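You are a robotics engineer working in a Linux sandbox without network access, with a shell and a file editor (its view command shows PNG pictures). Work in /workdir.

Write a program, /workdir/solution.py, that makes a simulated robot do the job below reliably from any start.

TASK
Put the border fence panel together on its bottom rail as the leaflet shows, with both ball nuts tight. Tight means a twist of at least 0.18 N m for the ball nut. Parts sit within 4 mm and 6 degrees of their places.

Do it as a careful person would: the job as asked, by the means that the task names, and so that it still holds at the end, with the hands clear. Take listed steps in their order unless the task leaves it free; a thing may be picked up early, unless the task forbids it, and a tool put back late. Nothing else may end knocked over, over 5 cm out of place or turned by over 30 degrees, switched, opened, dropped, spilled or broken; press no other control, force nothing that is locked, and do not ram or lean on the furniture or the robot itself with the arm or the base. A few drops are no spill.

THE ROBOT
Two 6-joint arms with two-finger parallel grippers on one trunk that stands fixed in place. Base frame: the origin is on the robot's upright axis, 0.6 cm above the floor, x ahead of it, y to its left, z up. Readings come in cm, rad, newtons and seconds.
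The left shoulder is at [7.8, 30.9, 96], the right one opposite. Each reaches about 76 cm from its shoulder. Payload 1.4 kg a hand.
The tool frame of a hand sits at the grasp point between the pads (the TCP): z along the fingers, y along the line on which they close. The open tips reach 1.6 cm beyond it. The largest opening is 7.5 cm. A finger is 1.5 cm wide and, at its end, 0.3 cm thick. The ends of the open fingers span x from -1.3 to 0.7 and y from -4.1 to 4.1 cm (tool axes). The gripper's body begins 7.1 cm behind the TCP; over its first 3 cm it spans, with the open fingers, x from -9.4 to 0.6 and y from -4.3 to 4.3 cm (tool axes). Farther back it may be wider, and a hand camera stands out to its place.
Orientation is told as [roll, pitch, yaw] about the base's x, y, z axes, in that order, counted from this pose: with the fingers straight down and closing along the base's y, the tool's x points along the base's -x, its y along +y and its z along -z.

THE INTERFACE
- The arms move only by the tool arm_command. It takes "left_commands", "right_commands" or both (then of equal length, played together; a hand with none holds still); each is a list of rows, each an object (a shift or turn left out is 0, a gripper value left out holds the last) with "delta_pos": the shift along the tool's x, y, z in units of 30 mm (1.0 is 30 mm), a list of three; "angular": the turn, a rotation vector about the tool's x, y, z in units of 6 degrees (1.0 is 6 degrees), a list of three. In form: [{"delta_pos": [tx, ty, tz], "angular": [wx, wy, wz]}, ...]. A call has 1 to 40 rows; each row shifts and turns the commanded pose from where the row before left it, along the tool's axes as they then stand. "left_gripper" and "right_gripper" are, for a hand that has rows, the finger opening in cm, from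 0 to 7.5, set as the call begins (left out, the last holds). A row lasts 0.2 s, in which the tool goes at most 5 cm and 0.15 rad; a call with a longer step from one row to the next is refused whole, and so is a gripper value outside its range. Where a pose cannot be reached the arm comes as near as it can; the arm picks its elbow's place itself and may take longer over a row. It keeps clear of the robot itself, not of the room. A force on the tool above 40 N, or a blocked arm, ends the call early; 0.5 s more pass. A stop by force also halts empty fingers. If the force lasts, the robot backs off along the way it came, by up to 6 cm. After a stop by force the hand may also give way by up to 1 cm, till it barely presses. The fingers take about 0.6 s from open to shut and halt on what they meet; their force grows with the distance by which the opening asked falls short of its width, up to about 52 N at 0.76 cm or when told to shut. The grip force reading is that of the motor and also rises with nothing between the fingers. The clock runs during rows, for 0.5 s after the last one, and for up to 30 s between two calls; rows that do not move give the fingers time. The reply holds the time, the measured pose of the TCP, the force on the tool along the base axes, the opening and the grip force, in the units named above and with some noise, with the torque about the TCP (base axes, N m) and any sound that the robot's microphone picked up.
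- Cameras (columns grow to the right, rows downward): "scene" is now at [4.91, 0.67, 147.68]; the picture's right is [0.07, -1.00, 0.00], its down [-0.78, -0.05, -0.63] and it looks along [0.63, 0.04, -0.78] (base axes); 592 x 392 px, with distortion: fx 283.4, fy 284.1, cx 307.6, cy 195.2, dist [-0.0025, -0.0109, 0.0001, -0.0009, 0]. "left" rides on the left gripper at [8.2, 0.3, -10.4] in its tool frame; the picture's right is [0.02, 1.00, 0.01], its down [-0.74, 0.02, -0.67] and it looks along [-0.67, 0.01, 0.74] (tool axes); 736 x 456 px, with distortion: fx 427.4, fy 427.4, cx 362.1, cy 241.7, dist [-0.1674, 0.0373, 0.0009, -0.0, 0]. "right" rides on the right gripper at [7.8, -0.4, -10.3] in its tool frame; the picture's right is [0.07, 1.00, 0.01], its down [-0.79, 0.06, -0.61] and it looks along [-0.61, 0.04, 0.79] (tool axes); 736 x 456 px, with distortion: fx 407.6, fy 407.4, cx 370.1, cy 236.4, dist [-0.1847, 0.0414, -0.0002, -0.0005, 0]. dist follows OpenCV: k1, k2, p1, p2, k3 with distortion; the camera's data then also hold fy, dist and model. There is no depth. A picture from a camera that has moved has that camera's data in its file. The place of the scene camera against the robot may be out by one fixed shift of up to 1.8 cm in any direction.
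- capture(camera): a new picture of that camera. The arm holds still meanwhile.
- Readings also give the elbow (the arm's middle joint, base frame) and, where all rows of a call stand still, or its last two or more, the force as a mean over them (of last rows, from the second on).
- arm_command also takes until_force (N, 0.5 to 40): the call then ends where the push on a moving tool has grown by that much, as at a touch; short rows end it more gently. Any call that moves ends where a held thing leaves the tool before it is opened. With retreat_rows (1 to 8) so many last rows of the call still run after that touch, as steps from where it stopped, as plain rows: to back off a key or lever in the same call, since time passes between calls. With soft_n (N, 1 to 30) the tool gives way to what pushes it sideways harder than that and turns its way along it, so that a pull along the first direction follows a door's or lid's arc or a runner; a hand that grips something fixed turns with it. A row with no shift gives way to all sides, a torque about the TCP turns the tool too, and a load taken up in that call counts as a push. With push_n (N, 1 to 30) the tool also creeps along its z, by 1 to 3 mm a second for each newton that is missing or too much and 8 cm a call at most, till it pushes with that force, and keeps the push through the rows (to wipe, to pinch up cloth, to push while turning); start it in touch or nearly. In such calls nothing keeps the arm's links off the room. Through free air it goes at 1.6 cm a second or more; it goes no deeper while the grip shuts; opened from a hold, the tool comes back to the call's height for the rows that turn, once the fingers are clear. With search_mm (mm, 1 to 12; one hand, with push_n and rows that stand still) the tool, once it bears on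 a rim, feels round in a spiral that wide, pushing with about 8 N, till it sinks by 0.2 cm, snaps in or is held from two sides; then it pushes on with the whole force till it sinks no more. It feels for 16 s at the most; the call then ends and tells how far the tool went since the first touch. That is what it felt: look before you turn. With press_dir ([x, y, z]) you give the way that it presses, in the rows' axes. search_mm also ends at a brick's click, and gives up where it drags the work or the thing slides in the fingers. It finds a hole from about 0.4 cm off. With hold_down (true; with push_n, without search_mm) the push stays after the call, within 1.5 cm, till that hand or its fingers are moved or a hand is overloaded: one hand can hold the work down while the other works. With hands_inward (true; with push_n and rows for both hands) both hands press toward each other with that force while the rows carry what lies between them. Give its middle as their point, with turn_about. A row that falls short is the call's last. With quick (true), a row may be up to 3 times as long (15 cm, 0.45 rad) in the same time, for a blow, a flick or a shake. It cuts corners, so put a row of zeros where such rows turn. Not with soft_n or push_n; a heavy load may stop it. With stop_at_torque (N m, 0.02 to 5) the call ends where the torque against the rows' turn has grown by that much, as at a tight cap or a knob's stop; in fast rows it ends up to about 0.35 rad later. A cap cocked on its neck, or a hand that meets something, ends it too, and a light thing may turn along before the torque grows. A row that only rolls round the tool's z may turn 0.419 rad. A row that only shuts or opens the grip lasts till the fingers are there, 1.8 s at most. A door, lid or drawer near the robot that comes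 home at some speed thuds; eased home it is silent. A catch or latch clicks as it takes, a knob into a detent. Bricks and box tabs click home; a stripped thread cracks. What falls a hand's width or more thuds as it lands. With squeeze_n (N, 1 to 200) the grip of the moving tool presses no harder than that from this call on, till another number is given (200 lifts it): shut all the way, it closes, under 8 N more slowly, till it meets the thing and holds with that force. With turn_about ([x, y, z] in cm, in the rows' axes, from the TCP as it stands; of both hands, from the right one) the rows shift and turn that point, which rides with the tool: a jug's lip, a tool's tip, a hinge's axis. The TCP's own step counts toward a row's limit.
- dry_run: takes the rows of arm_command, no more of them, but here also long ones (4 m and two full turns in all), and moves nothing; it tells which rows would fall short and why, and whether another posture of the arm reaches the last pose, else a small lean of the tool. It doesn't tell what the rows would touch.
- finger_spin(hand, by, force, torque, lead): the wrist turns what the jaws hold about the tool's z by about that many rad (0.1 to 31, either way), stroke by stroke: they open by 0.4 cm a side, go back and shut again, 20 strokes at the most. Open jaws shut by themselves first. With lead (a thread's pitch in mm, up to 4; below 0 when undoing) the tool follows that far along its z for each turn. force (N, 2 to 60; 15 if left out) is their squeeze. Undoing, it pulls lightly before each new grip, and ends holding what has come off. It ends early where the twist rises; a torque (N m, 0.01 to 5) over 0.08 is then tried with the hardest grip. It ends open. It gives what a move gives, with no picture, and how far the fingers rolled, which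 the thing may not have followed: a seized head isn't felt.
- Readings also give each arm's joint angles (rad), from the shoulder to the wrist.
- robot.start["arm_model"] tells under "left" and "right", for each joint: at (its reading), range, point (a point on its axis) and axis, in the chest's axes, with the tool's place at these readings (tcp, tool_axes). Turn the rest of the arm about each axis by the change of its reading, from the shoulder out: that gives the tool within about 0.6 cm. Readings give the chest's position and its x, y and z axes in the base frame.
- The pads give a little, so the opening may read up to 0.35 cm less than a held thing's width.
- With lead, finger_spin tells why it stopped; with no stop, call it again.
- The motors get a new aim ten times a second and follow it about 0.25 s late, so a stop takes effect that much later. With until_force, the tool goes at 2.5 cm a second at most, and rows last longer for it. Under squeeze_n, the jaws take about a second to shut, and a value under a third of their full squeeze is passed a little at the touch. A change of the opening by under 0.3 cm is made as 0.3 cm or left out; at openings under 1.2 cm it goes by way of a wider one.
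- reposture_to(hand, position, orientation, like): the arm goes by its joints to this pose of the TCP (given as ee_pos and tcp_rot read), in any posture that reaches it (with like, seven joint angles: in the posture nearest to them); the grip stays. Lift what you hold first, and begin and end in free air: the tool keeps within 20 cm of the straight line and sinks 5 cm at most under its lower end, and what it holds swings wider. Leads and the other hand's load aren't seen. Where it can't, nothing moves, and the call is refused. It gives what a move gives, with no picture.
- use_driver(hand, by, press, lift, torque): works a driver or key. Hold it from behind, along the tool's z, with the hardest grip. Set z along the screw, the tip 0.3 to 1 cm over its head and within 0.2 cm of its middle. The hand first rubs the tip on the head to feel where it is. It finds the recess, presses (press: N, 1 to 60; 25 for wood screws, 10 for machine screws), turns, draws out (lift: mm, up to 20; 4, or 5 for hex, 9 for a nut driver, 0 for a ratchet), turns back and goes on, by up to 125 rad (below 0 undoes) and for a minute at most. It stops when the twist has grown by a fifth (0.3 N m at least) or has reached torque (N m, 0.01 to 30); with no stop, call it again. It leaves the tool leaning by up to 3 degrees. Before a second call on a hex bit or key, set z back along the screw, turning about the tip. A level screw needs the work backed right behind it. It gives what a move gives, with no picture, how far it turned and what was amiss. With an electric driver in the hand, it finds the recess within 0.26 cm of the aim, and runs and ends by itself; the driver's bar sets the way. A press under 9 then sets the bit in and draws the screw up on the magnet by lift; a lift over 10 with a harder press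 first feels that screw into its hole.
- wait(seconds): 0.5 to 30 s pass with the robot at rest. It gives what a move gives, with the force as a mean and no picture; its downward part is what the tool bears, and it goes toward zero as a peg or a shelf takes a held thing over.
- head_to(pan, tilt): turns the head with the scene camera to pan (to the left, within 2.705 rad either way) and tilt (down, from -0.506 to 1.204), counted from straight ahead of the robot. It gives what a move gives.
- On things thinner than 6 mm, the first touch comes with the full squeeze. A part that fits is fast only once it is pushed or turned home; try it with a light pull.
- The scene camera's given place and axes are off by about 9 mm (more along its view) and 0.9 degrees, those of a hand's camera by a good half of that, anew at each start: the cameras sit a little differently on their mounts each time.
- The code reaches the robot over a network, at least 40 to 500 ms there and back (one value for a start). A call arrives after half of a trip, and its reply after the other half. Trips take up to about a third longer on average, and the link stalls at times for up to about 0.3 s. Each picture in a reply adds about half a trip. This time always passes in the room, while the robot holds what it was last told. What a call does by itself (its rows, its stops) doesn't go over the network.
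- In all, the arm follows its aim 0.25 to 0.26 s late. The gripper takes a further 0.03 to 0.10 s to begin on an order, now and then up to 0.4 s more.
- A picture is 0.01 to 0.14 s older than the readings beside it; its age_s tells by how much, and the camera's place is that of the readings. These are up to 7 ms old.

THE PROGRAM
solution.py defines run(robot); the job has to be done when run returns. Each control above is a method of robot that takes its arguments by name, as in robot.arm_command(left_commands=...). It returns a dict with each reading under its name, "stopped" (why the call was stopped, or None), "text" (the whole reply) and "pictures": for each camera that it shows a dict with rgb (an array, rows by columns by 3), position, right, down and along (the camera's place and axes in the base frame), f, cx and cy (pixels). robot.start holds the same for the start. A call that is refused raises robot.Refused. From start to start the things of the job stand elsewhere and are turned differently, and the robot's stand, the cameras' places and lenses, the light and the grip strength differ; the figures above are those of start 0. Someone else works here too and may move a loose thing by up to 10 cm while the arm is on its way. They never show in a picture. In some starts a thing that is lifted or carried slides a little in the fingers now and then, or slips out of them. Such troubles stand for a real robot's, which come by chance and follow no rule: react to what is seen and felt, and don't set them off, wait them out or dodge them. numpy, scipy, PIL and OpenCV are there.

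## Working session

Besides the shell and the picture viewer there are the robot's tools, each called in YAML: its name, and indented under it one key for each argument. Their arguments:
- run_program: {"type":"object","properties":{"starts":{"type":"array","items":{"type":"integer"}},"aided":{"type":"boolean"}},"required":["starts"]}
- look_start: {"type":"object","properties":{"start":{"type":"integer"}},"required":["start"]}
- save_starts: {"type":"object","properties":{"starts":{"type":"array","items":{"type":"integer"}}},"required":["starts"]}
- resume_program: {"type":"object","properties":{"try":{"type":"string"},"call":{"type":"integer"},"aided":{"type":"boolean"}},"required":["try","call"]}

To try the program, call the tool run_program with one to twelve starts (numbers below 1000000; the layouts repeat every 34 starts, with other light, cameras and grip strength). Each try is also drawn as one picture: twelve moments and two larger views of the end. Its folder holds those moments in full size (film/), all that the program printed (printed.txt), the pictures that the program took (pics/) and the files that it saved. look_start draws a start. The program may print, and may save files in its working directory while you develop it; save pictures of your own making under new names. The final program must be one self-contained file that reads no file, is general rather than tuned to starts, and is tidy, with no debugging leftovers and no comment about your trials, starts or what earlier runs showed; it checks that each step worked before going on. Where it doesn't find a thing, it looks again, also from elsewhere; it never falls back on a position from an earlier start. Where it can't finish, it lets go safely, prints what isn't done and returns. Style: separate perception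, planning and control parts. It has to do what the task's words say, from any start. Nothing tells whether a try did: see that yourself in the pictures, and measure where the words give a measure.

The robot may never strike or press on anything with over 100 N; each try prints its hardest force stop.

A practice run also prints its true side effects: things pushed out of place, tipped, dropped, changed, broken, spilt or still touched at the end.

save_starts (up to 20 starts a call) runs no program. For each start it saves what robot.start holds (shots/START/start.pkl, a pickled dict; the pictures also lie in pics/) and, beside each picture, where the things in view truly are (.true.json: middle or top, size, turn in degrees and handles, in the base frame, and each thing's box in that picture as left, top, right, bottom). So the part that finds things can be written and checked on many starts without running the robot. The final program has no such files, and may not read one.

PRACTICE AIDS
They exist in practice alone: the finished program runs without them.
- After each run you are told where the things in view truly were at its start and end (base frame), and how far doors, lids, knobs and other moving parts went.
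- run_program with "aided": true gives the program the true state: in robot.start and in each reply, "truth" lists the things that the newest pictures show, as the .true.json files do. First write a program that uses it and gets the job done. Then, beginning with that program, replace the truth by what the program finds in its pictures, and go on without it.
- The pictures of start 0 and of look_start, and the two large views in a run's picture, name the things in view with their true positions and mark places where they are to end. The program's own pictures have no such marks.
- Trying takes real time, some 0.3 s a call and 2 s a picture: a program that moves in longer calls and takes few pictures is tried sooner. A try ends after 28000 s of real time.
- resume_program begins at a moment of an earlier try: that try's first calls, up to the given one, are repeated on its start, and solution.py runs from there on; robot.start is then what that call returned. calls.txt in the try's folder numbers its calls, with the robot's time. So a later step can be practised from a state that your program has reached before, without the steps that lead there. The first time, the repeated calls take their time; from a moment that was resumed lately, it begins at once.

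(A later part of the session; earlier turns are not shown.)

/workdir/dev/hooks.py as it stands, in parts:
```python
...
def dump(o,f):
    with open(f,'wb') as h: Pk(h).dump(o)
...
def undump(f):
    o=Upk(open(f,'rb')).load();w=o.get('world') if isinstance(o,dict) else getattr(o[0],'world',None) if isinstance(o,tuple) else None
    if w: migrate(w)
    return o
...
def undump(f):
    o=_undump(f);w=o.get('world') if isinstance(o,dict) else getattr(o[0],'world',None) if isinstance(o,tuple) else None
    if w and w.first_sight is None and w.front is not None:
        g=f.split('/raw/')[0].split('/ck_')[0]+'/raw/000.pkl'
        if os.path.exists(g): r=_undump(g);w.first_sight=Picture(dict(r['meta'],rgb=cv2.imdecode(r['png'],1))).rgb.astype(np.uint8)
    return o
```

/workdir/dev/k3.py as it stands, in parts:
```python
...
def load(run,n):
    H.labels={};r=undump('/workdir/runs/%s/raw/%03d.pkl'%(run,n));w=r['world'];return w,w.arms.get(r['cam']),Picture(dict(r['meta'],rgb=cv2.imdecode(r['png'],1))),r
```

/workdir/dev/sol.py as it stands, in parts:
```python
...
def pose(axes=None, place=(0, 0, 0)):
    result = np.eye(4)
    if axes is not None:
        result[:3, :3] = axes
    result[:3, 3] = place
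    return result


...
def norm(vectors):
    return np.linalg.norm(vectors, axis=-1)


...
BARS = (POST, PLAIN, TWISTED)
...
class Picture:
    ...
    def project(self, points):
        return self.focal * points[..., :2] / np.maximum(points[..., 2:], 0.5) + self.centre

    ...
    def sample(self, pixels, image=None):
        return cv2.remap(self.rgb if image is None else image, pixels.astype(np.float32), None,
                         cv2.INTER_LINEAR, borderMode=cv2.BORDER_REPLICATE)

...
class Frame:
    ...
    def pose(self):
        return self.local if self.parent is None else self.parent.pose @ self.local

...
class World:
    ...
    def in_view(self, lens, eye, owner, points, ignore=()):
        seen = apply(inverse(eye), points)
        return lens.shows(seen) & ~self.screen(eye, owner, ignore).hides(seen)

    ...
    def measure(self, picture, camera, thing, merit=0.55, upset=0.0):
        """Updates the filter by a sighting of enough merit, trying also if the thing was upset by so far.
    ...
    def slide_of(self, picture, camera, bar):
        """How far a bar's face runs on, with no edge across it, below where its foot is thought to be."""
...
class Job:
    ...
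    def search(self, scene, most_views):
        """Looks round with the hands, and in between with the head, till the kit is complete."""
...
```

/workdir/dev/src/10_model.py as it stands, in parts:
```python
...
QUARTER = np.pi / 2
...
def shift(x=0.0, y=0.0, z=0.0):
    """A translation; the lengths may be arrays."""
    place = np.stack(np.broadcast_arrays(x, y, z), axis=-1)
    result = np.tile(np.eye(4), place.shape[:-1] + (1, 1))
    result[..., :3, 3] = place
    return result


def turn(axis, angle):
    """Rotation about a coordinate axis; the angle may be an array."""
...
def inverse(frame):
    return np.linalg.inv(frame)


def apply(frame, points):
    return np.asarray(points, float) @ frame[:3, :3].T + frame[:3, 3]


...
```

```bash
cd /workdir/dev; grep -n "def slide_of" -B0 -A26 src/30_belief.py; grep -n "def match" -A62 src/30_belief.py | head -100; python3 sh2.py 2 700 058_start107:78o 058_start107:79o 058_start107:54o 058_start107:55o >/dev/null
```

```text
583:    def slide_of(self, picture, camera, bar):
584-        """How far a bar's face runs on, with no edge across it, below where its foot is thought to be."""
585-        eye, half = apply(inverse(bar.pose), camera.pose[:3, 3]), bar.kind.width / 2
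586-        face, heights = bar.pose @ turn(Z, QUARTER * round(np.arctan2(eye[Y], eye[X]) / QUARTER)), np.arange(1, -4, -0.05)
587-        points = apply(face, shift(half, half * np.array([[-0.4], [0], [0.4]]), heights)[..., :3, 3] * bar.size)
588-        shown = self.in_view(picture, camera.pose, camera.parent, points.reshape(-1, 3), [bar]).reshape(3, -1).all(axis=0)
589-        pixels = picture.project(apply(inverse(camera.pose), points))
590-        light = np.log(picture.sample(pixels) + 15)
591-        span = int(np.clip(3.3 / norm(np.diff(pixels[1], axis=0)).mean(), 2, 16))
592-        is_end = (np.median(np.abs(light[:, span:] - light[:, :-span]).mean(axis=2), axis=0) > 0.08) | ~shown[span:]
593-        return 0.25 - heights[is_end.argmax() + span // 2]
594-
595-    def tie(self, part, camera, fit):
596-        """Notes no more of a sighting than the part's heading, and that it lies on that line of sight."""
597-        eye, axes = camera.pose[:3, 3], part.pose[:3, :3]
598-        sight = apply(part.pose @ from_twist(fit.change), part.shape.centre * part.size) - eye
599-        spot = eye + sight * (part.centre - eye)[2] / sight[2]
600-        place = shift(*spot) @ turn(Z, axes[2] @ fit.change[3:6]) @ shift(*-part.centre) @ part.pose
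601-        part.local = inverse(part.parent.pose) @ place
602-        across = np.linalg.svd((sight @ axes)[None])[2][1:]
603-        self.constrain(across @ self.relative_rows(part, camera)[:3], [0, 0], [0.4, 0.4])
484:    def match(self, picture, camera, thing, riders=()):
485-        """Fits an arm's fingers, or a part in one piece with these riders, to a picture. Changes nothing."""
486-        is_part = isinstance(thing, Part)
487-        rows = np.r_[self.relative_rows(thing, camera), np.zeros((1, len(self.covariance)))]
488-        rows[6, self.kit.slot] = is_part
489-        shape, size = (thing.shape_with(riders), thing.size) if is_part else (hand_shape(thing.opening), 1.0)
490-        seen = inverse(camera.pose) @ thing.pose
491-        floor = fit_floor(seen, shape)
492-        screen = self.screen(camera.pose, camera.parent, [thing, *riders] + self.suspects * (camera is not self.head))
493-        fit = OutlineFitter(picture, shape, seen, size, rows @ self.covariance @ rows.T + floor, screen).fit()
494-        if fit:
495-            fit.rows, fit.floor = rows, floor
496-        return fit
497-
498-    def accept(self, fit):
499-        soften = np.linalg.inv(np.eye(7) + fit.information @ fit.floor)
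500-        self.absorb(fit.rows, soften @ fit.information, soften @ fit.pull)
501-
502-    def has_strayed(self, part, fit):
503-        """Whether a fit has settled on a neighbour of the part."""
504-        centre = apply(part.pose @ from_twist(fit.change), part.shape.centre * part.size)
505-        others = [other for other in self.parts if other is not part and other.certainty == SURE]
506-        return any(norm(other.centre - centre) < 1.6 for other in others)
507-
508-    def measure(self, picture, camera, thing, merit=0.55, upset=0.0):
509-        """Updates the filter by a sighting of enough merit, trying also if the thing was upset by so far.
510-
511-        Gives the fit, or None if the thing is out of view. Once the bottom rail is seen, the camera's place is not doubted.
512-        """
513-        fit, kept = self.match(picture, camera, thing), self.covariance.copy()
514-        arms = set(self.arms.values()) & ({thing.parent} ^ {camera.parent}) if fit and upset else set()
515-        for share, gain in ((0.25, 0.06), (1, 0.12)) if fit and upset else ():
516-            is_kept_still = thing.parent in arms or thing.is_locked
517-            if fit.merit < (0.7 if is_kept_still or thing.kind in FIXTURES else 0.85):
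518-                thing.upset(share * upset * (0.2 if is_kept_still else 1))
519-                for arm in arms:
520-                    arm.upset(share * upset * (arm is not camera.parent or not picture.shows_rail))
521-                moved = self.match(picture, camera, thing)
522-                is_better = moved and moved.shown > 0.6 * fit.shown and moved.merit > max(0.62, fit.merit + gain)
523-                if is_better and not self.has_strayed(thing, moved):
524-                    fit, kept = moved, self.covariance.copy()
525-        self.covariance = kept
526-        if arms and thing.kind in BARS and thing.parent in arms and fit.merit < 0.66:
527-            fit = self.match_swung(picture, camera, thing, max(0.66, fit.merit + 0.12)) or fit
528-        if fit and thing in self.of_kind(NUT) and not thing.seat and (upset or thing.certainty < SURE):
529-            fit = self.match_neck(picture, camera, thing, fit, merit)
530-        if fit and fit.merit >= merit:
531-            self.accept(fit)
532-            picture.shows_rail |= thing is self.rail and fit.merit > 0.72 and fit.shown > 0.3
533-        return fit
534-
535:    def match_swung(self, picture, camera, bar, merit):
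536-        """Looks for a bar that has slid far in the fingers or swung about the pads, and leaves it where it fits so well."""
537-        usual, kept, best = bar.local, (bar.local, self.covariance.copy()), None
538-        spare = bar.shape.extent[2] * self.size - apply(inverse(usual), (0, 0, FINGERTIP))[Z]
539-        bar.upset(0.4)
540-        bar.loosen([0, 0, 0.5, 0, 0, 0])
541-        bar.parent.upset(0.25)
542-        for slide, swing in itertools.product(np.arange(-1.5, spare + 0.5, 1.5)[:5], np.arange(-3, 4) * 0.16):
543-            bar.local = shift(z=1) @ turn(Y, swing) @ shift(z=-1) @ usual @ shift(z=-slide)
544-            fit, oddness = self.match(picture, camera, bar), 0.1 * abs(swing) + 0.005 * abs(slide)
545-            if fit and fit.shown > 0.3 and fit.merit - oddness > merit:
546-                merit, best, kept = fit.merit - oddness, fit, (bar.local, self.covariance)
547-        bar.local, self.covariance = kept
548-        return best
549-
550:    def match_neck(self, picture, camera, nut, best, merit):
551-        """A nut's ball fits fairly well wherever its neck points. Leaves it where a fit is clearly better than this one."""
552-        ball, sight = shift(z=BALL_HEIGHT * self.size), pose(camera.pose[:3, :3], nut.point(z=BALL_HEIGHT))
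553-        usual, covariance = kept = nut.local, self.covariance
554-        evidence, margin = best.evidence, 20 if nut.is_held else (0.06 + 0.02 * nut.setbacks) * best.length
555-        for index, swing in enumerate(NECK_SWINGS):
556-            if index < 2 and best.merit > 0.9:
557-                break
558-            nut.local, self.covariance = usual @ ball @ swing @ inverse(ball), covariance.copy()
559-            nut.loosen([0.2, 0.2, 0.3 if nut.is_held else 0.8, 0.13, 0.13, 0.13], sight)
560-            fit, oddness = self.match(picture, camera, nut), margin * (1 if index else 0.5)
561-            if fit and fit.merit > merit and fit.evidence - oddness > evidence:
562-                evidence, best, kept = fit.evidence - oddness * bool(index), fit, (nut.local, self.covariance)
563-        nut.local, self.covariance = kept
564-        return best
565-
566-    def follow_panel(self, picture, camera):
567-        """Notes if the panel has been dragged along the bench, when its outline as a whole fits better a little aside.
568-        Tells whether it may be where it is now thought to be."""
569-        riders, kept = [part for part in self.parts if part.seat], self.covariance.copy()
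570-        fit = any(part.kind in BARS for part in riders) and self.match(picture, camera, self.rail, riders)
571-        if not fit or fit.length < 400 or fit.merit > 0.42:
572-            return True
573-        self.rail.upset(1.0)
574-        moved = self.match(picture, camera, self.rail, riders)
575-        if moved and moved.length > 400 and moved.merit > 0.55 and norm(moved.change[:2]) + 14 * abs(moved.change[5]) > 0.4:
576-            log('PANEL moved %.2f %.2f' % (fit.merit, moved.merit), moved.change)
577-            moved.floor *= 100
578-            self.accept(moved)
579-            return True
580-        self.covariance = kept
581-        return False
582-
583-    def slide_of(self, picture, camera, bar):
```

View /workdir/tmp/a.png

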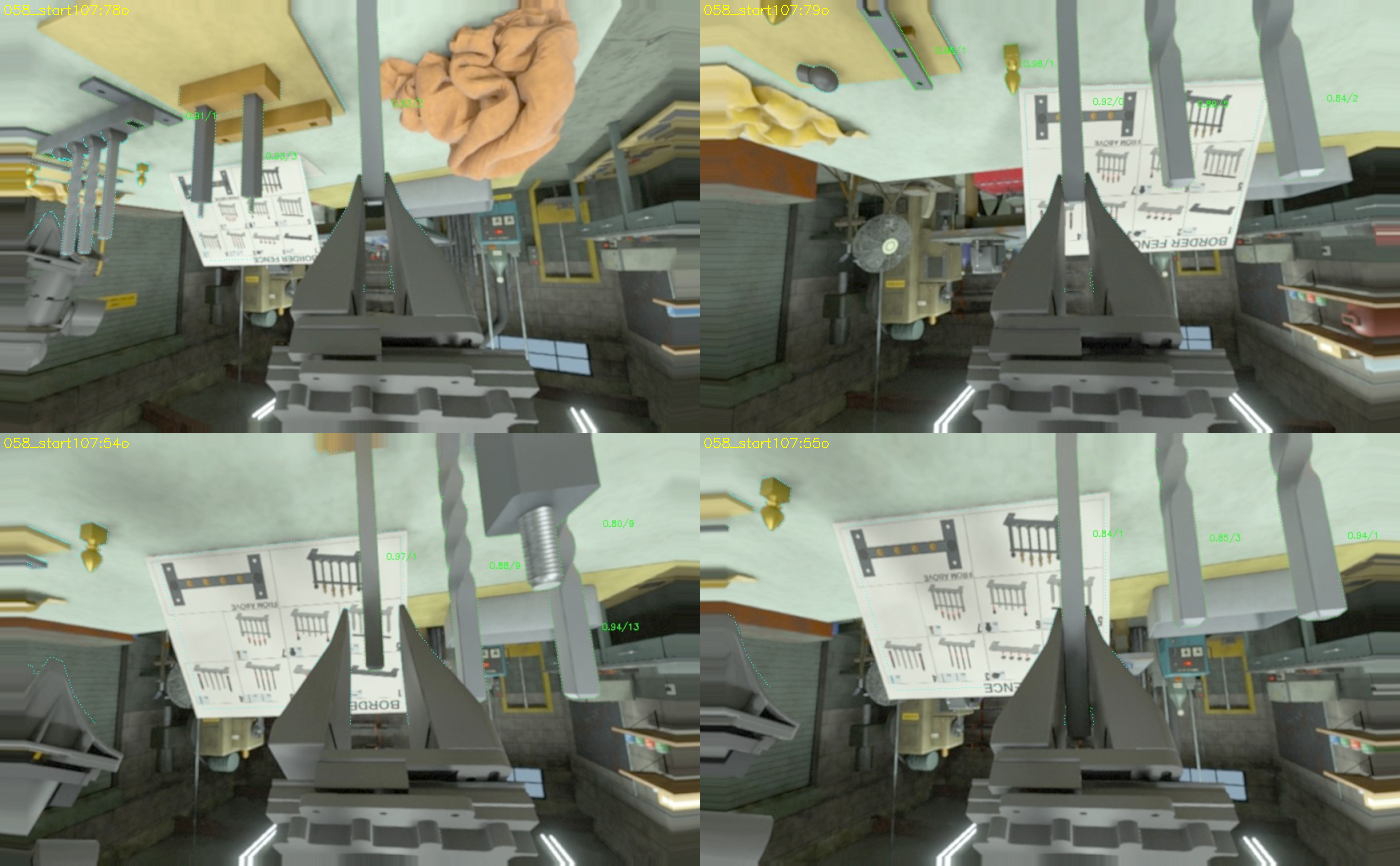

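```bash
cd /workdir/runs; ls -d 0{4,5}*/raw | cut -d_ -f1 | uniq -c | tr '\n' ' '; echo; for r in 05[0-68]_*; do grep -HE " pic [0-9]+ (left|right) d[0-9./]+ (!?bo:[0-9./]+ )?!?sh:[0-9./]+ !?(pl|tw):" $r/log.txt 2>/dev/null; done > ../tmp/shoe_lines.txt; wc -l ../tmp/shoe_lines.txt; cat /workdir/dev/k3.py; cat /workdir/dev/q1.py | head -30
```

```text
      1 040       1 041       8 042       1 043      10 044      12 046      10 047      12 048       1 050       1 051      12 052      12 056       1 057      12 058 
206 ../tmp/shoe_lines.txt
from sol import *
import sys
def load(run,n):
    H.labels={};r=undump('/workdir/runs/%s/raw/%03d.pkl'%(run,n));w=r['world'];return w,w.arms.get(r['cam']),Picture(dict(r['meta'],rgb=cv2.imdecode(r['png'],1))),r
# neck evidence for held nuts: q1.py run pics..
from k3 import *
def table(w,pic,cam,nut):
    best=w.match(pic,cam,nut)
    if not best: return 'out of view'
    ball, sight = shift(z=BALL_HEIGHT * w.size), pose(cam.pose[:3, :3], nut.point(z=BALL_HEIGHT))
    usual,cov=nut.local,w.covariance;out=[]
    for i,sw in enumerate(NECK_SWINGS):
        nut.local, w.covariance = usual @ ball @ sw @ inverse(ball), cov.copy()
        nut.loosen([0.2, 0.2, 0.3, 0.13, 0.13, 0.13], sight)
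        f=w.match(pic,cam,nut)
        if f:
            ax=(nut.local@from_twist(f.change))[:3,2];out.append((f.evidence,f.merit,f.length,np.arccos(np.clip(ax@usual[:3,2],-1,1))/DEG,i))
    nut.local,w.covariance=usual,cov
    out.sort(reverse=True)
    return 'base ev %.0f m %.2f L %.0f shown %.2f | '%(best.evidence,best.merit,best.length,best.shown)+' ; '.join('ev %.0f m %.2f L %.0f %.0fdeg #%d'%o for o in out[:3])
if __name__=='__main__':
  for n in map(int,sys.argv[2:]):
    w,a,pic,r=load(sys.argv[1],n)
    if not a or not w.load: continue
    w.measure(pic,a.camera,w.rail,.68)
    print(n,r['cam'],'own' if w.load.parent is a else 'other','tilt %.0f'%(np.arccos(-w.load.local[2,2])/DEG),table(w,pic,a.camera,w.load))
```

```bash
cd /workdir/dev; cat > r3.py <<'E'
# dataset of pictures with a held bar: writes tmp/bars_<k>.txt
from k3 import *
import glob,re
out=open('/workdir/tmp/bars_%s.txt'%sys.argv[1],'w')
runs=sorted(glob.glob('/workdir/runs/04[678]_*')+glob.glob('/workdir/runs/05[268]_*'))[int(sys.argv[1])::2]
for d in runs:
    run=d.split('/')[-1]
    if not os.path.exists(d+'/log.txt'): continue
    on=False;pics=[]
    for l in open(d+'/log.txt'):
        if ' MOVE ' in l: on=bool(re.search('MOVE (plain|twisted|end post)',l))
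        m=re.search(r' pic (\d+) (left|right)',l)
        if m and on: pics.append(int(m[1]))
    for n in pics:
        try: r=_undump(d+'/raw/%03d.pkl'%n) if '_undump' in globals() else undump(d+'/raw/%03d.pkl'%n)
        except Exception as e: continue
        w=r['world'];p=w.load
        if not p or p.kind not in BARS: continue
        ts=[t for t in r['truth'] if t['name']==p.kind.name]
        sl=np.nan
        if ts:
            t=min(ts,key=lambda t:norm(np.array(t['centre'])-p.centre));dv=p.centre-np.array(t['centre']);sl=dv@p.pose[:3,2];off=norm(dv-sl*p.pose[:3,2])
        else: off=np.nan
        print(run,n,p.kind.name.split()[0],'own' if p.parent.name==r['cam'] else 'other','%.2f %.2f'%(sl,off),file=out,flush=True)
E
(OMP_NUM_THREADS=1 timeout 550 python3 r3.py 0 & OMP_NUM_THREADS=1 timeout 550 python3 r3.py 1; wait); cat ../tmp/bars_[01].txt > ../tmp/bars.txt; wc -l ../tmp/bars.txt; awk '$5!="nan" && ($5>0.9||$5<-0.9) && $6<3' ../tmp/bars.txt | awk '{printf "%s:%s %s %s %s; ", $1,$2,$3,$4,$5}'; echo; grep -c nan ../tmp/bars.txt
```

```text
1545 ../tmp/bars.txt
046_start13:52 plain own 3.15; 046_start13:53 plain own 3.08; 046_start13:54 plain other 3.06; 046_start13:72 twisted own 5.36; 046_start13:73 twisted other 5.44; 046_start45:103 end own 1.80; 046_start45:104 end own 1.84; 046_start45:105 end other 2.00; 058_start107:78 plain own 5.17; 058_start107:79 plain own 5.03; 058_start107:80 plain other 5.04; 058_start107:81 plain other 2.04; 058_start107:82 plain own 1.33; 058_start109:64 plain other -1.85; 058_start109:65 plain own -2.01; 058_start109:66 plain other -2.08; 058_start109:90 end own 7.39; 046_start9:71 twisted own -1.60; 047_start51:60 plain own 2.08; 047_start51:61 plain own 2.01; 047_start51:62 plain other 2.01; 052_start59:40 plain own 3.57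; 052_start59:41 plain own 3.67; 052_start59:42 plain own 2.82; 052_start59:43 plain other 2.75; 052_start59:44 plain other 1.97; 052_start59:45 plain own 2.45; 052_start59:46 plain other 2.67; 052_start59:47 plain other 1.95; 052_start59:48 plain own 2.24; 052_start59:49 plain other 2.18; 052_start59:50 plain other 2.23; 052_start59:51 plain own 1.77; 052_start59:52 plain other 2.13; 056_start103:62 plain other -2.36; 056_start113:63 twisted own 2.13; 056_start91:50 plain own 2.51; 056_start91:51 plain own 2.57; 056_start91:52 plain other 2.59; 056_start97:92 end own 2.68; 056_start97:93 end own 2.82; 056_start97:94 end other 2.37; 058_start106:99 end own 7.43; 058_start117:166 end own 1.63; 
231
```

```bash
cd /workdir/dev; grep -nE "^(PLAIN|TWISTED|POST|FINGERTIP|BARS)\b" -A4 src/10_model.py | head -40; grep -n "def in_view" -A8 src/30_belief.py; grep -n "GRIP_SPOTS" -A12 src/52_moves.py | head -30; sed -n 1,60p src/20_outline.py
```

```text
414:PLAIN = Kind("plain picket", picket_shape(PLAIN_LENGTH), "steel", QUARTER, 2, 1.2, 0.22, *BAR_LEANS)
415:TWISTED = Kind("twisted picket", picket_shape(TWISTED_LENGTH, (6.1, 15.45)), "steel", QUARTER, 2, 1.2, 0.24, *BAR_LEANS)
416:POST = Kind("end post", post_shape(), "steel", QUARTER, 2, 2.0, 0.15, *BAR_LEANS)
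417-TOP_RAIL = Kind("punched top rail", top_rail_shape(), "steel", np.pi, 1, 2.5, 0.4)
418-NUT = Kind("ball nut", nut_shape(), "iron", 15 * DEG, 2, 2 * BALL_RADIUS, 0.12, (79 * DEG,), (45 * DEG, 107 * DEG))
419-FINIAL = Kind("bud finial", finial_shape(), "brass", QUARTER, 4, 2.0, 0.07, (88.5 * DEG,), (30 * DEG, 47 * DEG, 66 * DEG))
420-RACK = Kind("bar rack", loaded_rack_shape(), "wood", 2 * np.pi)
--
423:BARS = (POST, PLAIN, TWISTED)
424-FIXTURES = (BOTTOM_RAIL, LEAFLET, RACK, BOARD)
425-SMALL_KINDS = (SHOE, NUT, FINIAL)
426-LOOSE_KINDS = (*BARS, TOP_RAIL, *SMALL_KINDS)
427-
469:    def in_view(self, lens, eye, owner, points, ignore=()):
470-        seen = apply(inverse(eye), points)
471-        return lens.shows(seen) & ~self.screen(eye, owner, ignore).hides(seen)
472-
473-    def has_close_view(self, arm, point, ignore=()):
474-        eye = arm.camera.pose
475-        return norm(point - eye[:3, 3]) < 33 and self.in_view(arm.lens, eye, arm, point[None], ignore)[0]
476-
477-    def share_in_view(self, lens, eye, owner, part, ignore=()):
17:GRIP_SPOTS = {
18-    SHOE: [(0, 0.6, 0)],
19-    PLAIN: [(0, 18.2, 0.2), (0, 16.5, 0.1), (0, 14.0, 0), (0, 10.5, 0)],
20-    TWISTED: [(0, 20.2, 0.2), (0, 18.5, 0.1), (0, 16.8, 0)],
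21-    POST: [(0, 14.8, 0.1), (0, 13.0, 0), (0, 10.5, 0)],
22-    TOP_RAIL: [(x, z, (x / 4) ** 2 + 2 * (z > 1)) for x in (0, -1, 1, -2, 2, -4, 4, -6, 6) for z in (0.4, 1.5)],
23-    NUT: [(0, BALL_HEIGHT, 0)],
24-    FINIAL: [(0, 1.2, 0), (0, 4.1, 2.5)],
25-}
26-
27-
28-@dataclass(eq=False)
29-class Seat:
--
120:    for closing, (x, z, drawback) in itertools.product(closings, GRIP_SPOTS[kind]):
121-        along_axis = abs(closing @ place[:3, 2])
122-        if max(abs(closing[2]), along_axis) < 0.6:
123-            spot = apply(place, np.array([x, 0, z]) * world.size)
124-            fingertips = spot + np.outer((-1, 0, 1), closing) * (kind.width / 2 + 1) * (kind in (NUT, FINIAL))
125-            height = spot[2] - (place[2, 3] if kind is SHOE and lean(place) < 0.6 else world.support(fingertips).max())
126-            depth = np.clip(FINGERTIP + 0.25 - height, 0.4, 1.3)
127-            lift = np.maximum((FINGERTIP - depth) * np.cos(TILTS) + 0.45 * np.abs(np.sin(TILTS)) + 0.2 - height, 0)
128-            front = unit(np.cross(UP, closing))
129-            upright = pose(np.c_[front, closing, np.cross(front, closing)], spot)
130-            holds.append(inverse(place) @ shift(z=lift) @ upright @ turn(Y, -TILTS) @ shift(z=-depth))
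131-            drawbacks.append(drawback + 3 * along_axis + 0.1 * (TILTS - 0.5) ** 2)
132-    holds, drawbacks = np.concatenate(holds), np.concatenate(drawbacks)


# =============================================================================
# Perception: fitting an outline to a picture
# =============================================================================

EDGE_NOISE = 0.6
OUTLINE_BIAS = 0.25
EDGE_DIRECTIONS = 12


class Picture:
    """A camera picture with its lens distortion taken out."""
    _maps, shows_rail = {}, False

    def __init__(self, shot):
        rows, columns = shot["rgb"].shape[:2]
        border = np.array((70, 30) if abs(shot["dist"][0]) > 0.05 else (0, 0))
        self.focal = shot["f"]
        axes = Rotation.from_matrix(np.array([shot["right"], shot["down"], shot["along"]]).T).as_matrix()
        self.told_pose = pose(axes, shot["position"])
        self.centre = border + (shot["cx"], shot["cy"])
        key = (shot["f"], shot["cx"], shot["cy"])
        if key not in self._maps:
            lens = np.array([[shot["f"], 0, shot["cx"]], [0, shot["fy"], shot["cy"]], [0, 0, 1]])
            ideal = np.array([[self.focal, 0, self.centre[0]], [0, self.focal, self.centre[1]], [0, 0, 1]])
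            size = (int(columns + 2 * border[0]), int(rows + 2 * border[1]))
            u, v = cv2.initUndistortRectifyMap(lens, np.array(shot["dist"], float), None, ideal, size, cv2.CV_32FC1)
            self._maps[key] = u, v, (u > 3) & (u < columns - 4) & (v > 3) & (v < rows - 4)
        u, v, self.valid = self._maps[key]
        self.rgb = cv2.remap(np.asarray(shot["rgb"], np.float32), u, v, cv2.INTER_CUBIC,
                             borderMode=cv2.BORDER_REPLICATE).clip(0, 255)

    def project(self, points):
        return self.focal * points[..., :2] / np.maximum(points[..., 2:], 0.5) + self.centre

    def shows(self, points):
        column, row = np.round(self.project(points)).astype(int).T
        rows, columns = self.valid.shape
        inside = (points[:, 2] > 2) & (row > 2) & (row < rows - 3) & (column > 2) & (column < columns - 3)
        return inside & self.valid[row * inside, column * inside]

    def sample(self, pixels, image=None):
        return cv2.remap(self.rgb if image is None else image, pixels.astype(np.float32), None,
                         cv2.INTER_LINEAR, borderMode=cv2.BORDER_REPLICATE)

    def edge_maps(self, low, high):
        """For a window, how clearly an edge of each direction runs through each pixel."""
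        patch = cv2.GaussianBlur(self.rgb[low[1]:high[1], low[0]:high[0]], (0, 0), 1.1)
        dx, dy = cv2.Sobel(patch, -1, 1, 0) / 8, cv2.Sobel(patch, -1, 0, 1) / 8
        xx, yy, xy = (dx * dx).mean(axis=2), (dy * dy).mean(axis=2), (dx * dy).mean(axis=2)
        strength = np.sqrt(xx + yy)
        ridge = strength / (cv2.dilate(strength, np.ones((3, 3))) + 1e-3)
        strength = ridge ** 2 * np.maximum(strength - 0.5, 0) / (strength + 1.5)
        doubled = np.arctan2(2 * xy, xx - yy)
        angles = np.arange(EDGE_DIRECTIONS, dtype=np.float32) * np.float32(2 * np.pi / EDGE_DIRECTIONS)
        return strength * np.maximum(np.cos(doubled - angles[:, None, None]), 0) ** 2

    def find_edges(self, pixels, normals, reach):
        """Distance along each normal to the likeliest edge, and whether there is one."""
```

```bash
cd /workdir/dev; grep -nE "^(PLAIN_LENGTH|POST_|FINGERTIP)|_LENGTH" src/10_model.py | head; grep -n "def post_shape" -A8 src/10_model.py; cat > r4.py <<'E'
# strips of the held bar's face from its grip upward, own camera
from k3 import *
rows=[l.split() for l in open('/workdir/tmp/bars.txt')];rows=[r for r in rows if r[3]=='own' and r[4]!='nan' and float(r[5])<3][int(sys.argv[1])::2]
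out=[]
for run,n,kind,_,sl,off in rows:
    w,a,pic,r=load(run,int(n));bar=w.load;cam=a.camera
    if not 0.6*bar.kind.width<a.opening<1.45*bar.kind.width: continue
    f=w.measure(pic,cam,bar,0.5,True)
    if not f or f.merit<0.5: continue
    t=min([t for t in r['truth'] if t['name']==bar.kind.name],key=lambda t:norm(np.array(t['centre'])-bar.centre));sl=(bar.centre-np.array(t['centre']))@bar.pose[:3,2]
    eye, half = apply(inverse(bar.pose), cam.pose[:3, 3]), bar.kind.width / 2
    top=bar.shape.boxes[0,1,2]
    face, heights = bar.pose @ turn(Z, QUARTER * round(np.arctan2(eye[Y], eye[X]) / QUARTER)), np.arange(top-10, top+2, 0.05)
    points = apply(face, shift(half, half * np.linspace(-2,2,41)[:,None], heights)[..., :3, 3] * bar.size)
    shown = w.in_view(pic, cam.pose, a, points.reshape(-1, 3), [bar]).reshape(41, -1)
    px=pic.project(apply(inverse(cam.pose), points))
    out.append(dict(run=run,n=n,kind=kind,sl=sl,strip=pic.sample(px),shown=shown,px=px[20],tip=apply(inverse(bar.local),(0,0,1))[2]/bar.size-top,eye=eye-(0,0,top),foot=w.slide_of(pic,cam,bar)))
pickle.dump(out,open('/workdir/tmp/strips%s.pkl'%sys.argv[1],'wb'))
E
(OMP_NUM_THREADS=1 timeout 570 python3 r4.py 0 & OMP_NUM_THREADS=1 timeout 570 python3 r4.py 1; wait); ls -la ../tmp/strips*
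```

```text
283:PLAIN_LENGTH, TWISTED_LENGTH = 19.5, 21.5
284:POST_SHOULDER, POST_LENGTH = 16.0, 18.0
336:    stud = [(POST_SHOULDER, 0.38), (POST_LENGTH - 0.1, 0.38), (POST_LENGTH, 0.3)]
372:        shape.solid([(RACK_TOP, 0.6), (RACK_FLOOR + PLAIN_LENGTH, 0.6)], foot=False, head=False, x=x, y=RACK_DEPTH)
414:PLAIN = Kind("plain picket", picket_shape(PLAIN_LENGTH), "steel", QUARTER, 2, 1.2, 0.22, *BAR_LEANS)
415:TWISTED = Kind("twisted picket", picket_shape(TWISTED_LENGTH, (6.1, 15.45)), "steel", QUARTER, 2, 1.2, 0.24, *BAR_LEANS)
334:def post_shape():
335-    shape = Shape().solid([(0, 1.0), (POST_SHOULDER, 1.0)], bevel=0.13)
336-    stud = [(POST_SHOULDER, 0.38), (POST_LENGTH - 0.1, 0.38), (POST_LENGTH, 0.3)]
337-    return shape.solid(stud, foot=False, sides=16).finish()
338-
339-
340-def nut_shape():
341-    angles = np.linspace(-0.9, 1.5, 16)
342-    ball = zip(BALL_HEIGHT + BALL_RADIUS * np.sin(angles), BALL_RADIUS * np.cos(angles))
-rw-r--r-- 1 agent agent 53871935 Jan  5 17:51 ../tmp/strips0.pkl
-rw-r--r-- 1 agent agent 53739882 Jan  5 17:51 ../tmp/strips1.pkl
```

```bash
cd /workdir/dev; cat > r5.py <<'E'
import pickle,numpy as np,cv2
D=pickle.load(open('/workdir/tmp/strips0.pkl','rb'))+pickle.load(open('/workdir/tmp/strips1.pkl','rb'))
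def sheet(L):
    ims=[]
    for d in L:
        im=(255*(d['strip'][...,::-1]/255)**.6).astype(np.uint8).transpose(1,0,2)[::-1].copy();im=im[:240]
        im[~d['shown'][20][::-1][:240],:2]=(0,0,255);im[int(40-20*d['tip']),-5:]=(0,255,255);im[40,:6]=(0,255,0)
        im=cv2.resize(im,None,fx=1.2,fy=1.5);cv2.putText(im,'%.1f'%d['sl'],(0,355),0,.45,(0,255,255),1);ims.append(np.pad(im,((0,3),(0,3),(0,0))))
    while len(ims)%28: ims.append(ims[0]*0)
    cv2.imwrite('/workdir/tmp/a.png',np.vstack([np.hstack(ims[i:i+28]) for i in range(0,len(ims),28)]))
if __name__=='__main__':
    print(len(D));S=[d for d in D if d['sl']>0.8];print([(d['run'],d['n'],round(d['sl'],1),round(d['foot'],1)) for d in S])
    N=[d for d in D if abs(d['sl'])<0.8];sheet(S+[N[i] for i in np.random.default_rng(0).choice(len(N),84-len(S),False)])
E
python3 r5.py | sed 's/np.float64//g'
```

```text
815
[('046_start13', '52', (3.1), (-0.7)), ('046_start45', '103', (1.9), (-0.7)), ('058_start107', '79', (5.0), (-0.7)), ('047_start51', '60', (2.1), (-0.7)), ('052_start59', '41', (3.7), (0.8)), ('052_start59', '45', (2.6), (0.3)), ('052_start59', '51', (2.2), (-0.5)), ('056_start91', '51', (2.6), (-0.7)), ('056_start97', '93', (2.4), (-0.7)), ('046_start13', '53', (3.1), (-0.7)), ('046_start36', '92', (0.8), (-0.7)), ('046_start45', '104', (2.0), (-0.7)), ('058_start107', '78', (5.2), (-0.7)), ('058_start107', '82', (2.7), (-0.7)), ('058_start109', '90', (7.4), (0.0)), ('047_start51', '61', (2.0), (-0.7)), ('052_start59', '40', (3.6), (-0.5)), ('052_start59', '42', (2.8), (-0.5)), ('052_start59', '48', (2.4), (0.1)), ('056_start91', '50', (2.5), (-0.7)), ('056_start97', '92', (2.3), (-0.7)), ('058_start106', '99', (7.5), (-0.2))]Traceback (most recent call last):
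  File "/workdir/dev/r5.py", line 13, in <module>
    N=[d for d in D if abs(d['sl'])<0.8];sheet(S+[N[i] for i in np.random.default_rng(0).choice(len(N),84-len(S),False)])
                                         ~~~~~^^^^^^^^^^^^^^^^^^^^^^^^^^^^^^^^^^^^^^^^^^^^^^^^^^^^^^^^^^^^^^^^^^^^^^^^^^^
  File "/workdir/dev/r5.py", line 7, in sheet
    im[~d['shown'][20][::-1][:240],:2]=(0,0,255);im[int(40-20*d['tip']),-5:]=(0,255,255);im[40,:6]=(0,255,0)
                                                 ~~^^^^^^^^^^^^^^^^^^^^^^^^^
IndexError: index -263 is out of bounds for axis 0 with size 240
```

View /workdir/tmp/a.png

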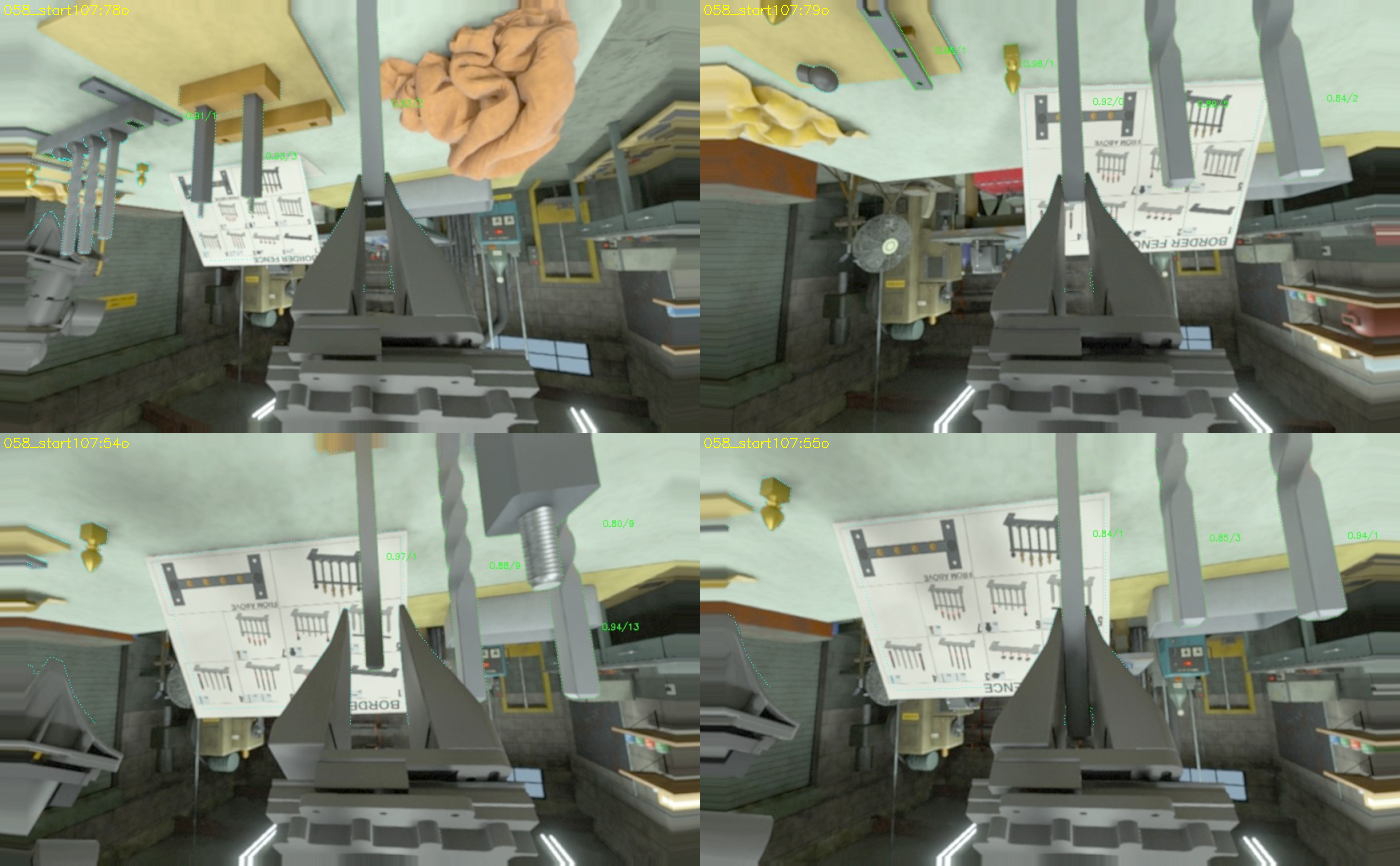

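```bash
cd /workdir/dev; sed -i 's/top=bar.shape.boxes\[0,1,2\]/top=POST_SHOULDER if bar.kind is POST else bar.shape.extent[2]/' r4.py; (OMP_NUM_THREADS=1 timeout 570 python3 r4.py 0 & OMP_NUM_THREADS=1 timeout 570 python3 r4.py 1; wait); python3 r5.py | head -1
```

```text
815
```

View /workdir/tmp/a.png

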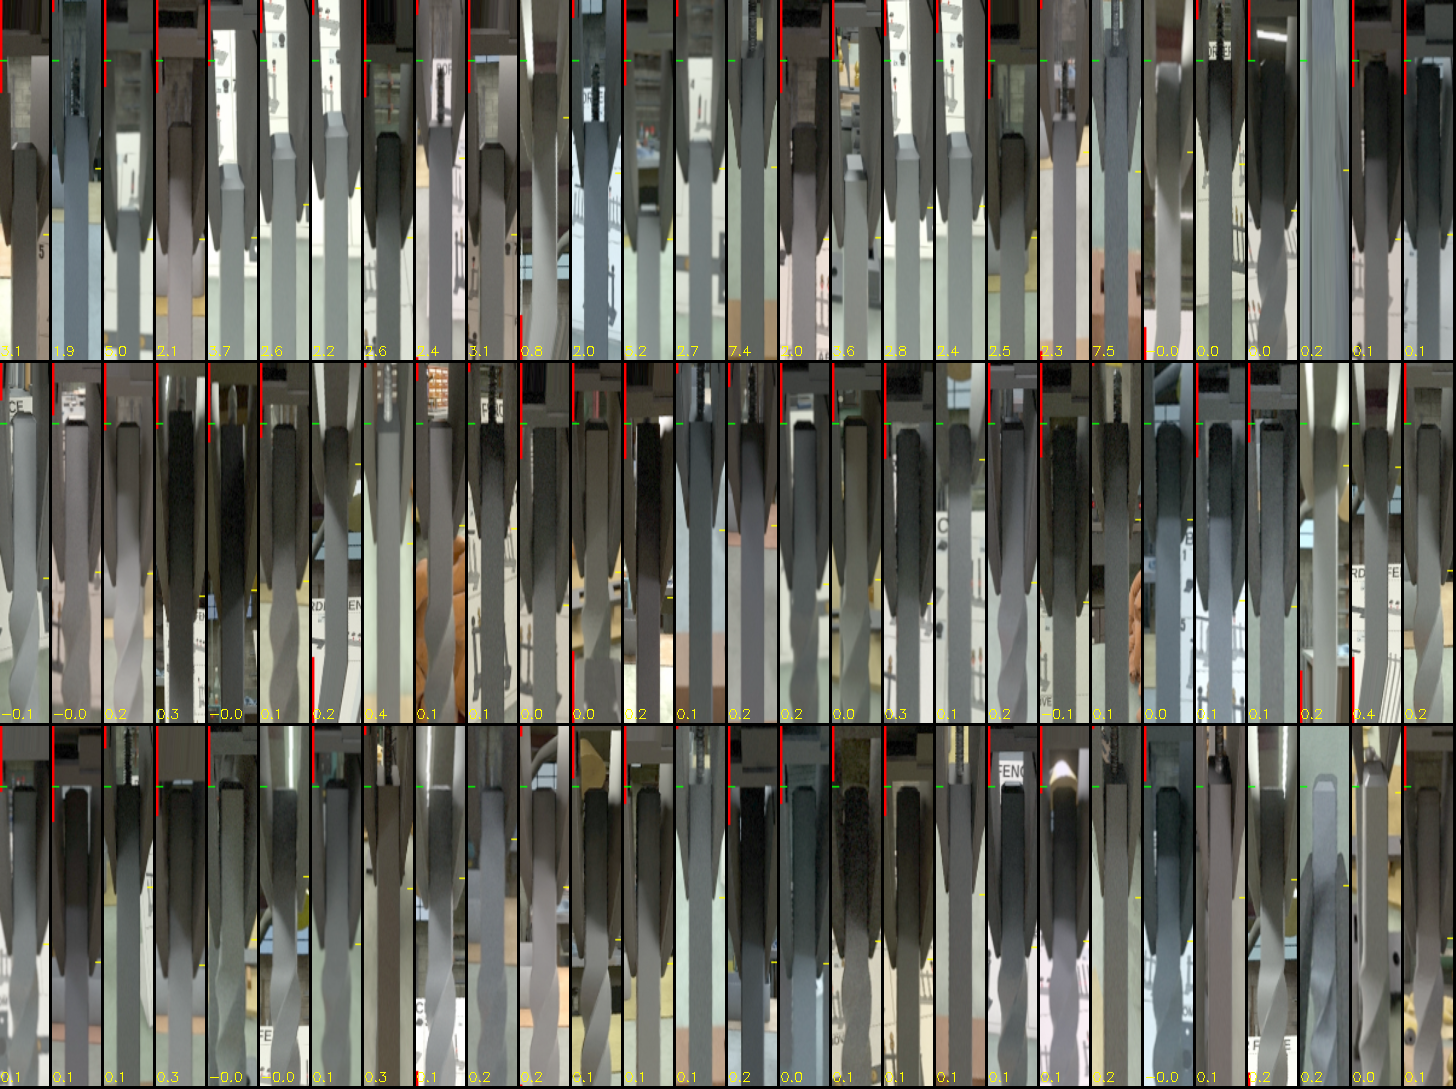

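```bash
cd /workdir/dev; cat > r6.py <<'E'
from r5 import *
h=np.arange(-10,2,0.05)[:240]
def est(d,pxs,thr):
    lo=int((d['tip']+0.2+10)/0.05);lo=max(lo,0)
    L=np.log(d['strip'][[16,20,24],lo:240]+15);sh=d['shown'][[16,20,24],lo:240].all(0);hh=h[lo:]
    span=int(np.clip(pxs/np.linalg.norm(np.diff(d['px'][lo:200],axis=0),axis=1).mean(),2,16))
    e=np.median(np.abs(L[:,span:]-L[:,:-span]).mean(2),0)
    ok=np.logical_and.accumulate(sh[span:])&(hh[span:]<-0.8)
    if not ok.any(): return 0,0
    e=e*ok;i=(e>thr).argmax()
    return e.max(),(-hh[i+span//2] if e.max()>thr else 0)
for pxs in (3.3,):
    R=[(est(d,pxs,0.15),d) for d in D]
    print('slid',[(round(float(d['sl']),1),round(float(e),2),round(float(s),1)) for (e,s),d in R if d['sl']>0.8])
    N=sorted([(round(float(e),2),round(float(s),1),round(float(d['sl']),1),d['run'],d['n']) for (e,s),d in R if d['sl']<=0.8],reverse=True);print(N[:28]);print(np.percentile([n[0] for n in N],[50,90,95,98]))
    sheet([d for _,d in sorted([x for x in R if x[1]['sl']<=0.8],key=lambda x:-x[0][0])[:28]])
E
python3 r6.py
```

```text
/workdir/dev/r6.py:6: RuntimeWarning: Mean of empty slice.
  span=int(np.clip(pxs/np.linalg.norm(np.diff(d['px'][lo:200],axis=0),axis=1).mean(),2,16))
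numpy/_core/_methods.py:144: RuntimeWarning: invalid value encountered in scalar divide
  ret = ret.dtype.type(ret / rcount)
Traceback (most recent call last):
  File "/workdir/dev/r6.py", line 13, in <module>
    R=[(est(d,pxs,0.15),d) for d in D]
        ~~~^^^^^^^^^^^^
  File "/workdir/dev/r6.py", line 6, in est
    span=int(np.clip(pxs/np.linalg.norm(np.diff(d['px'][lo:200],axis=0),axis=1).mean(),2,16))
ValueError: cannot convert float NaN to integer
```

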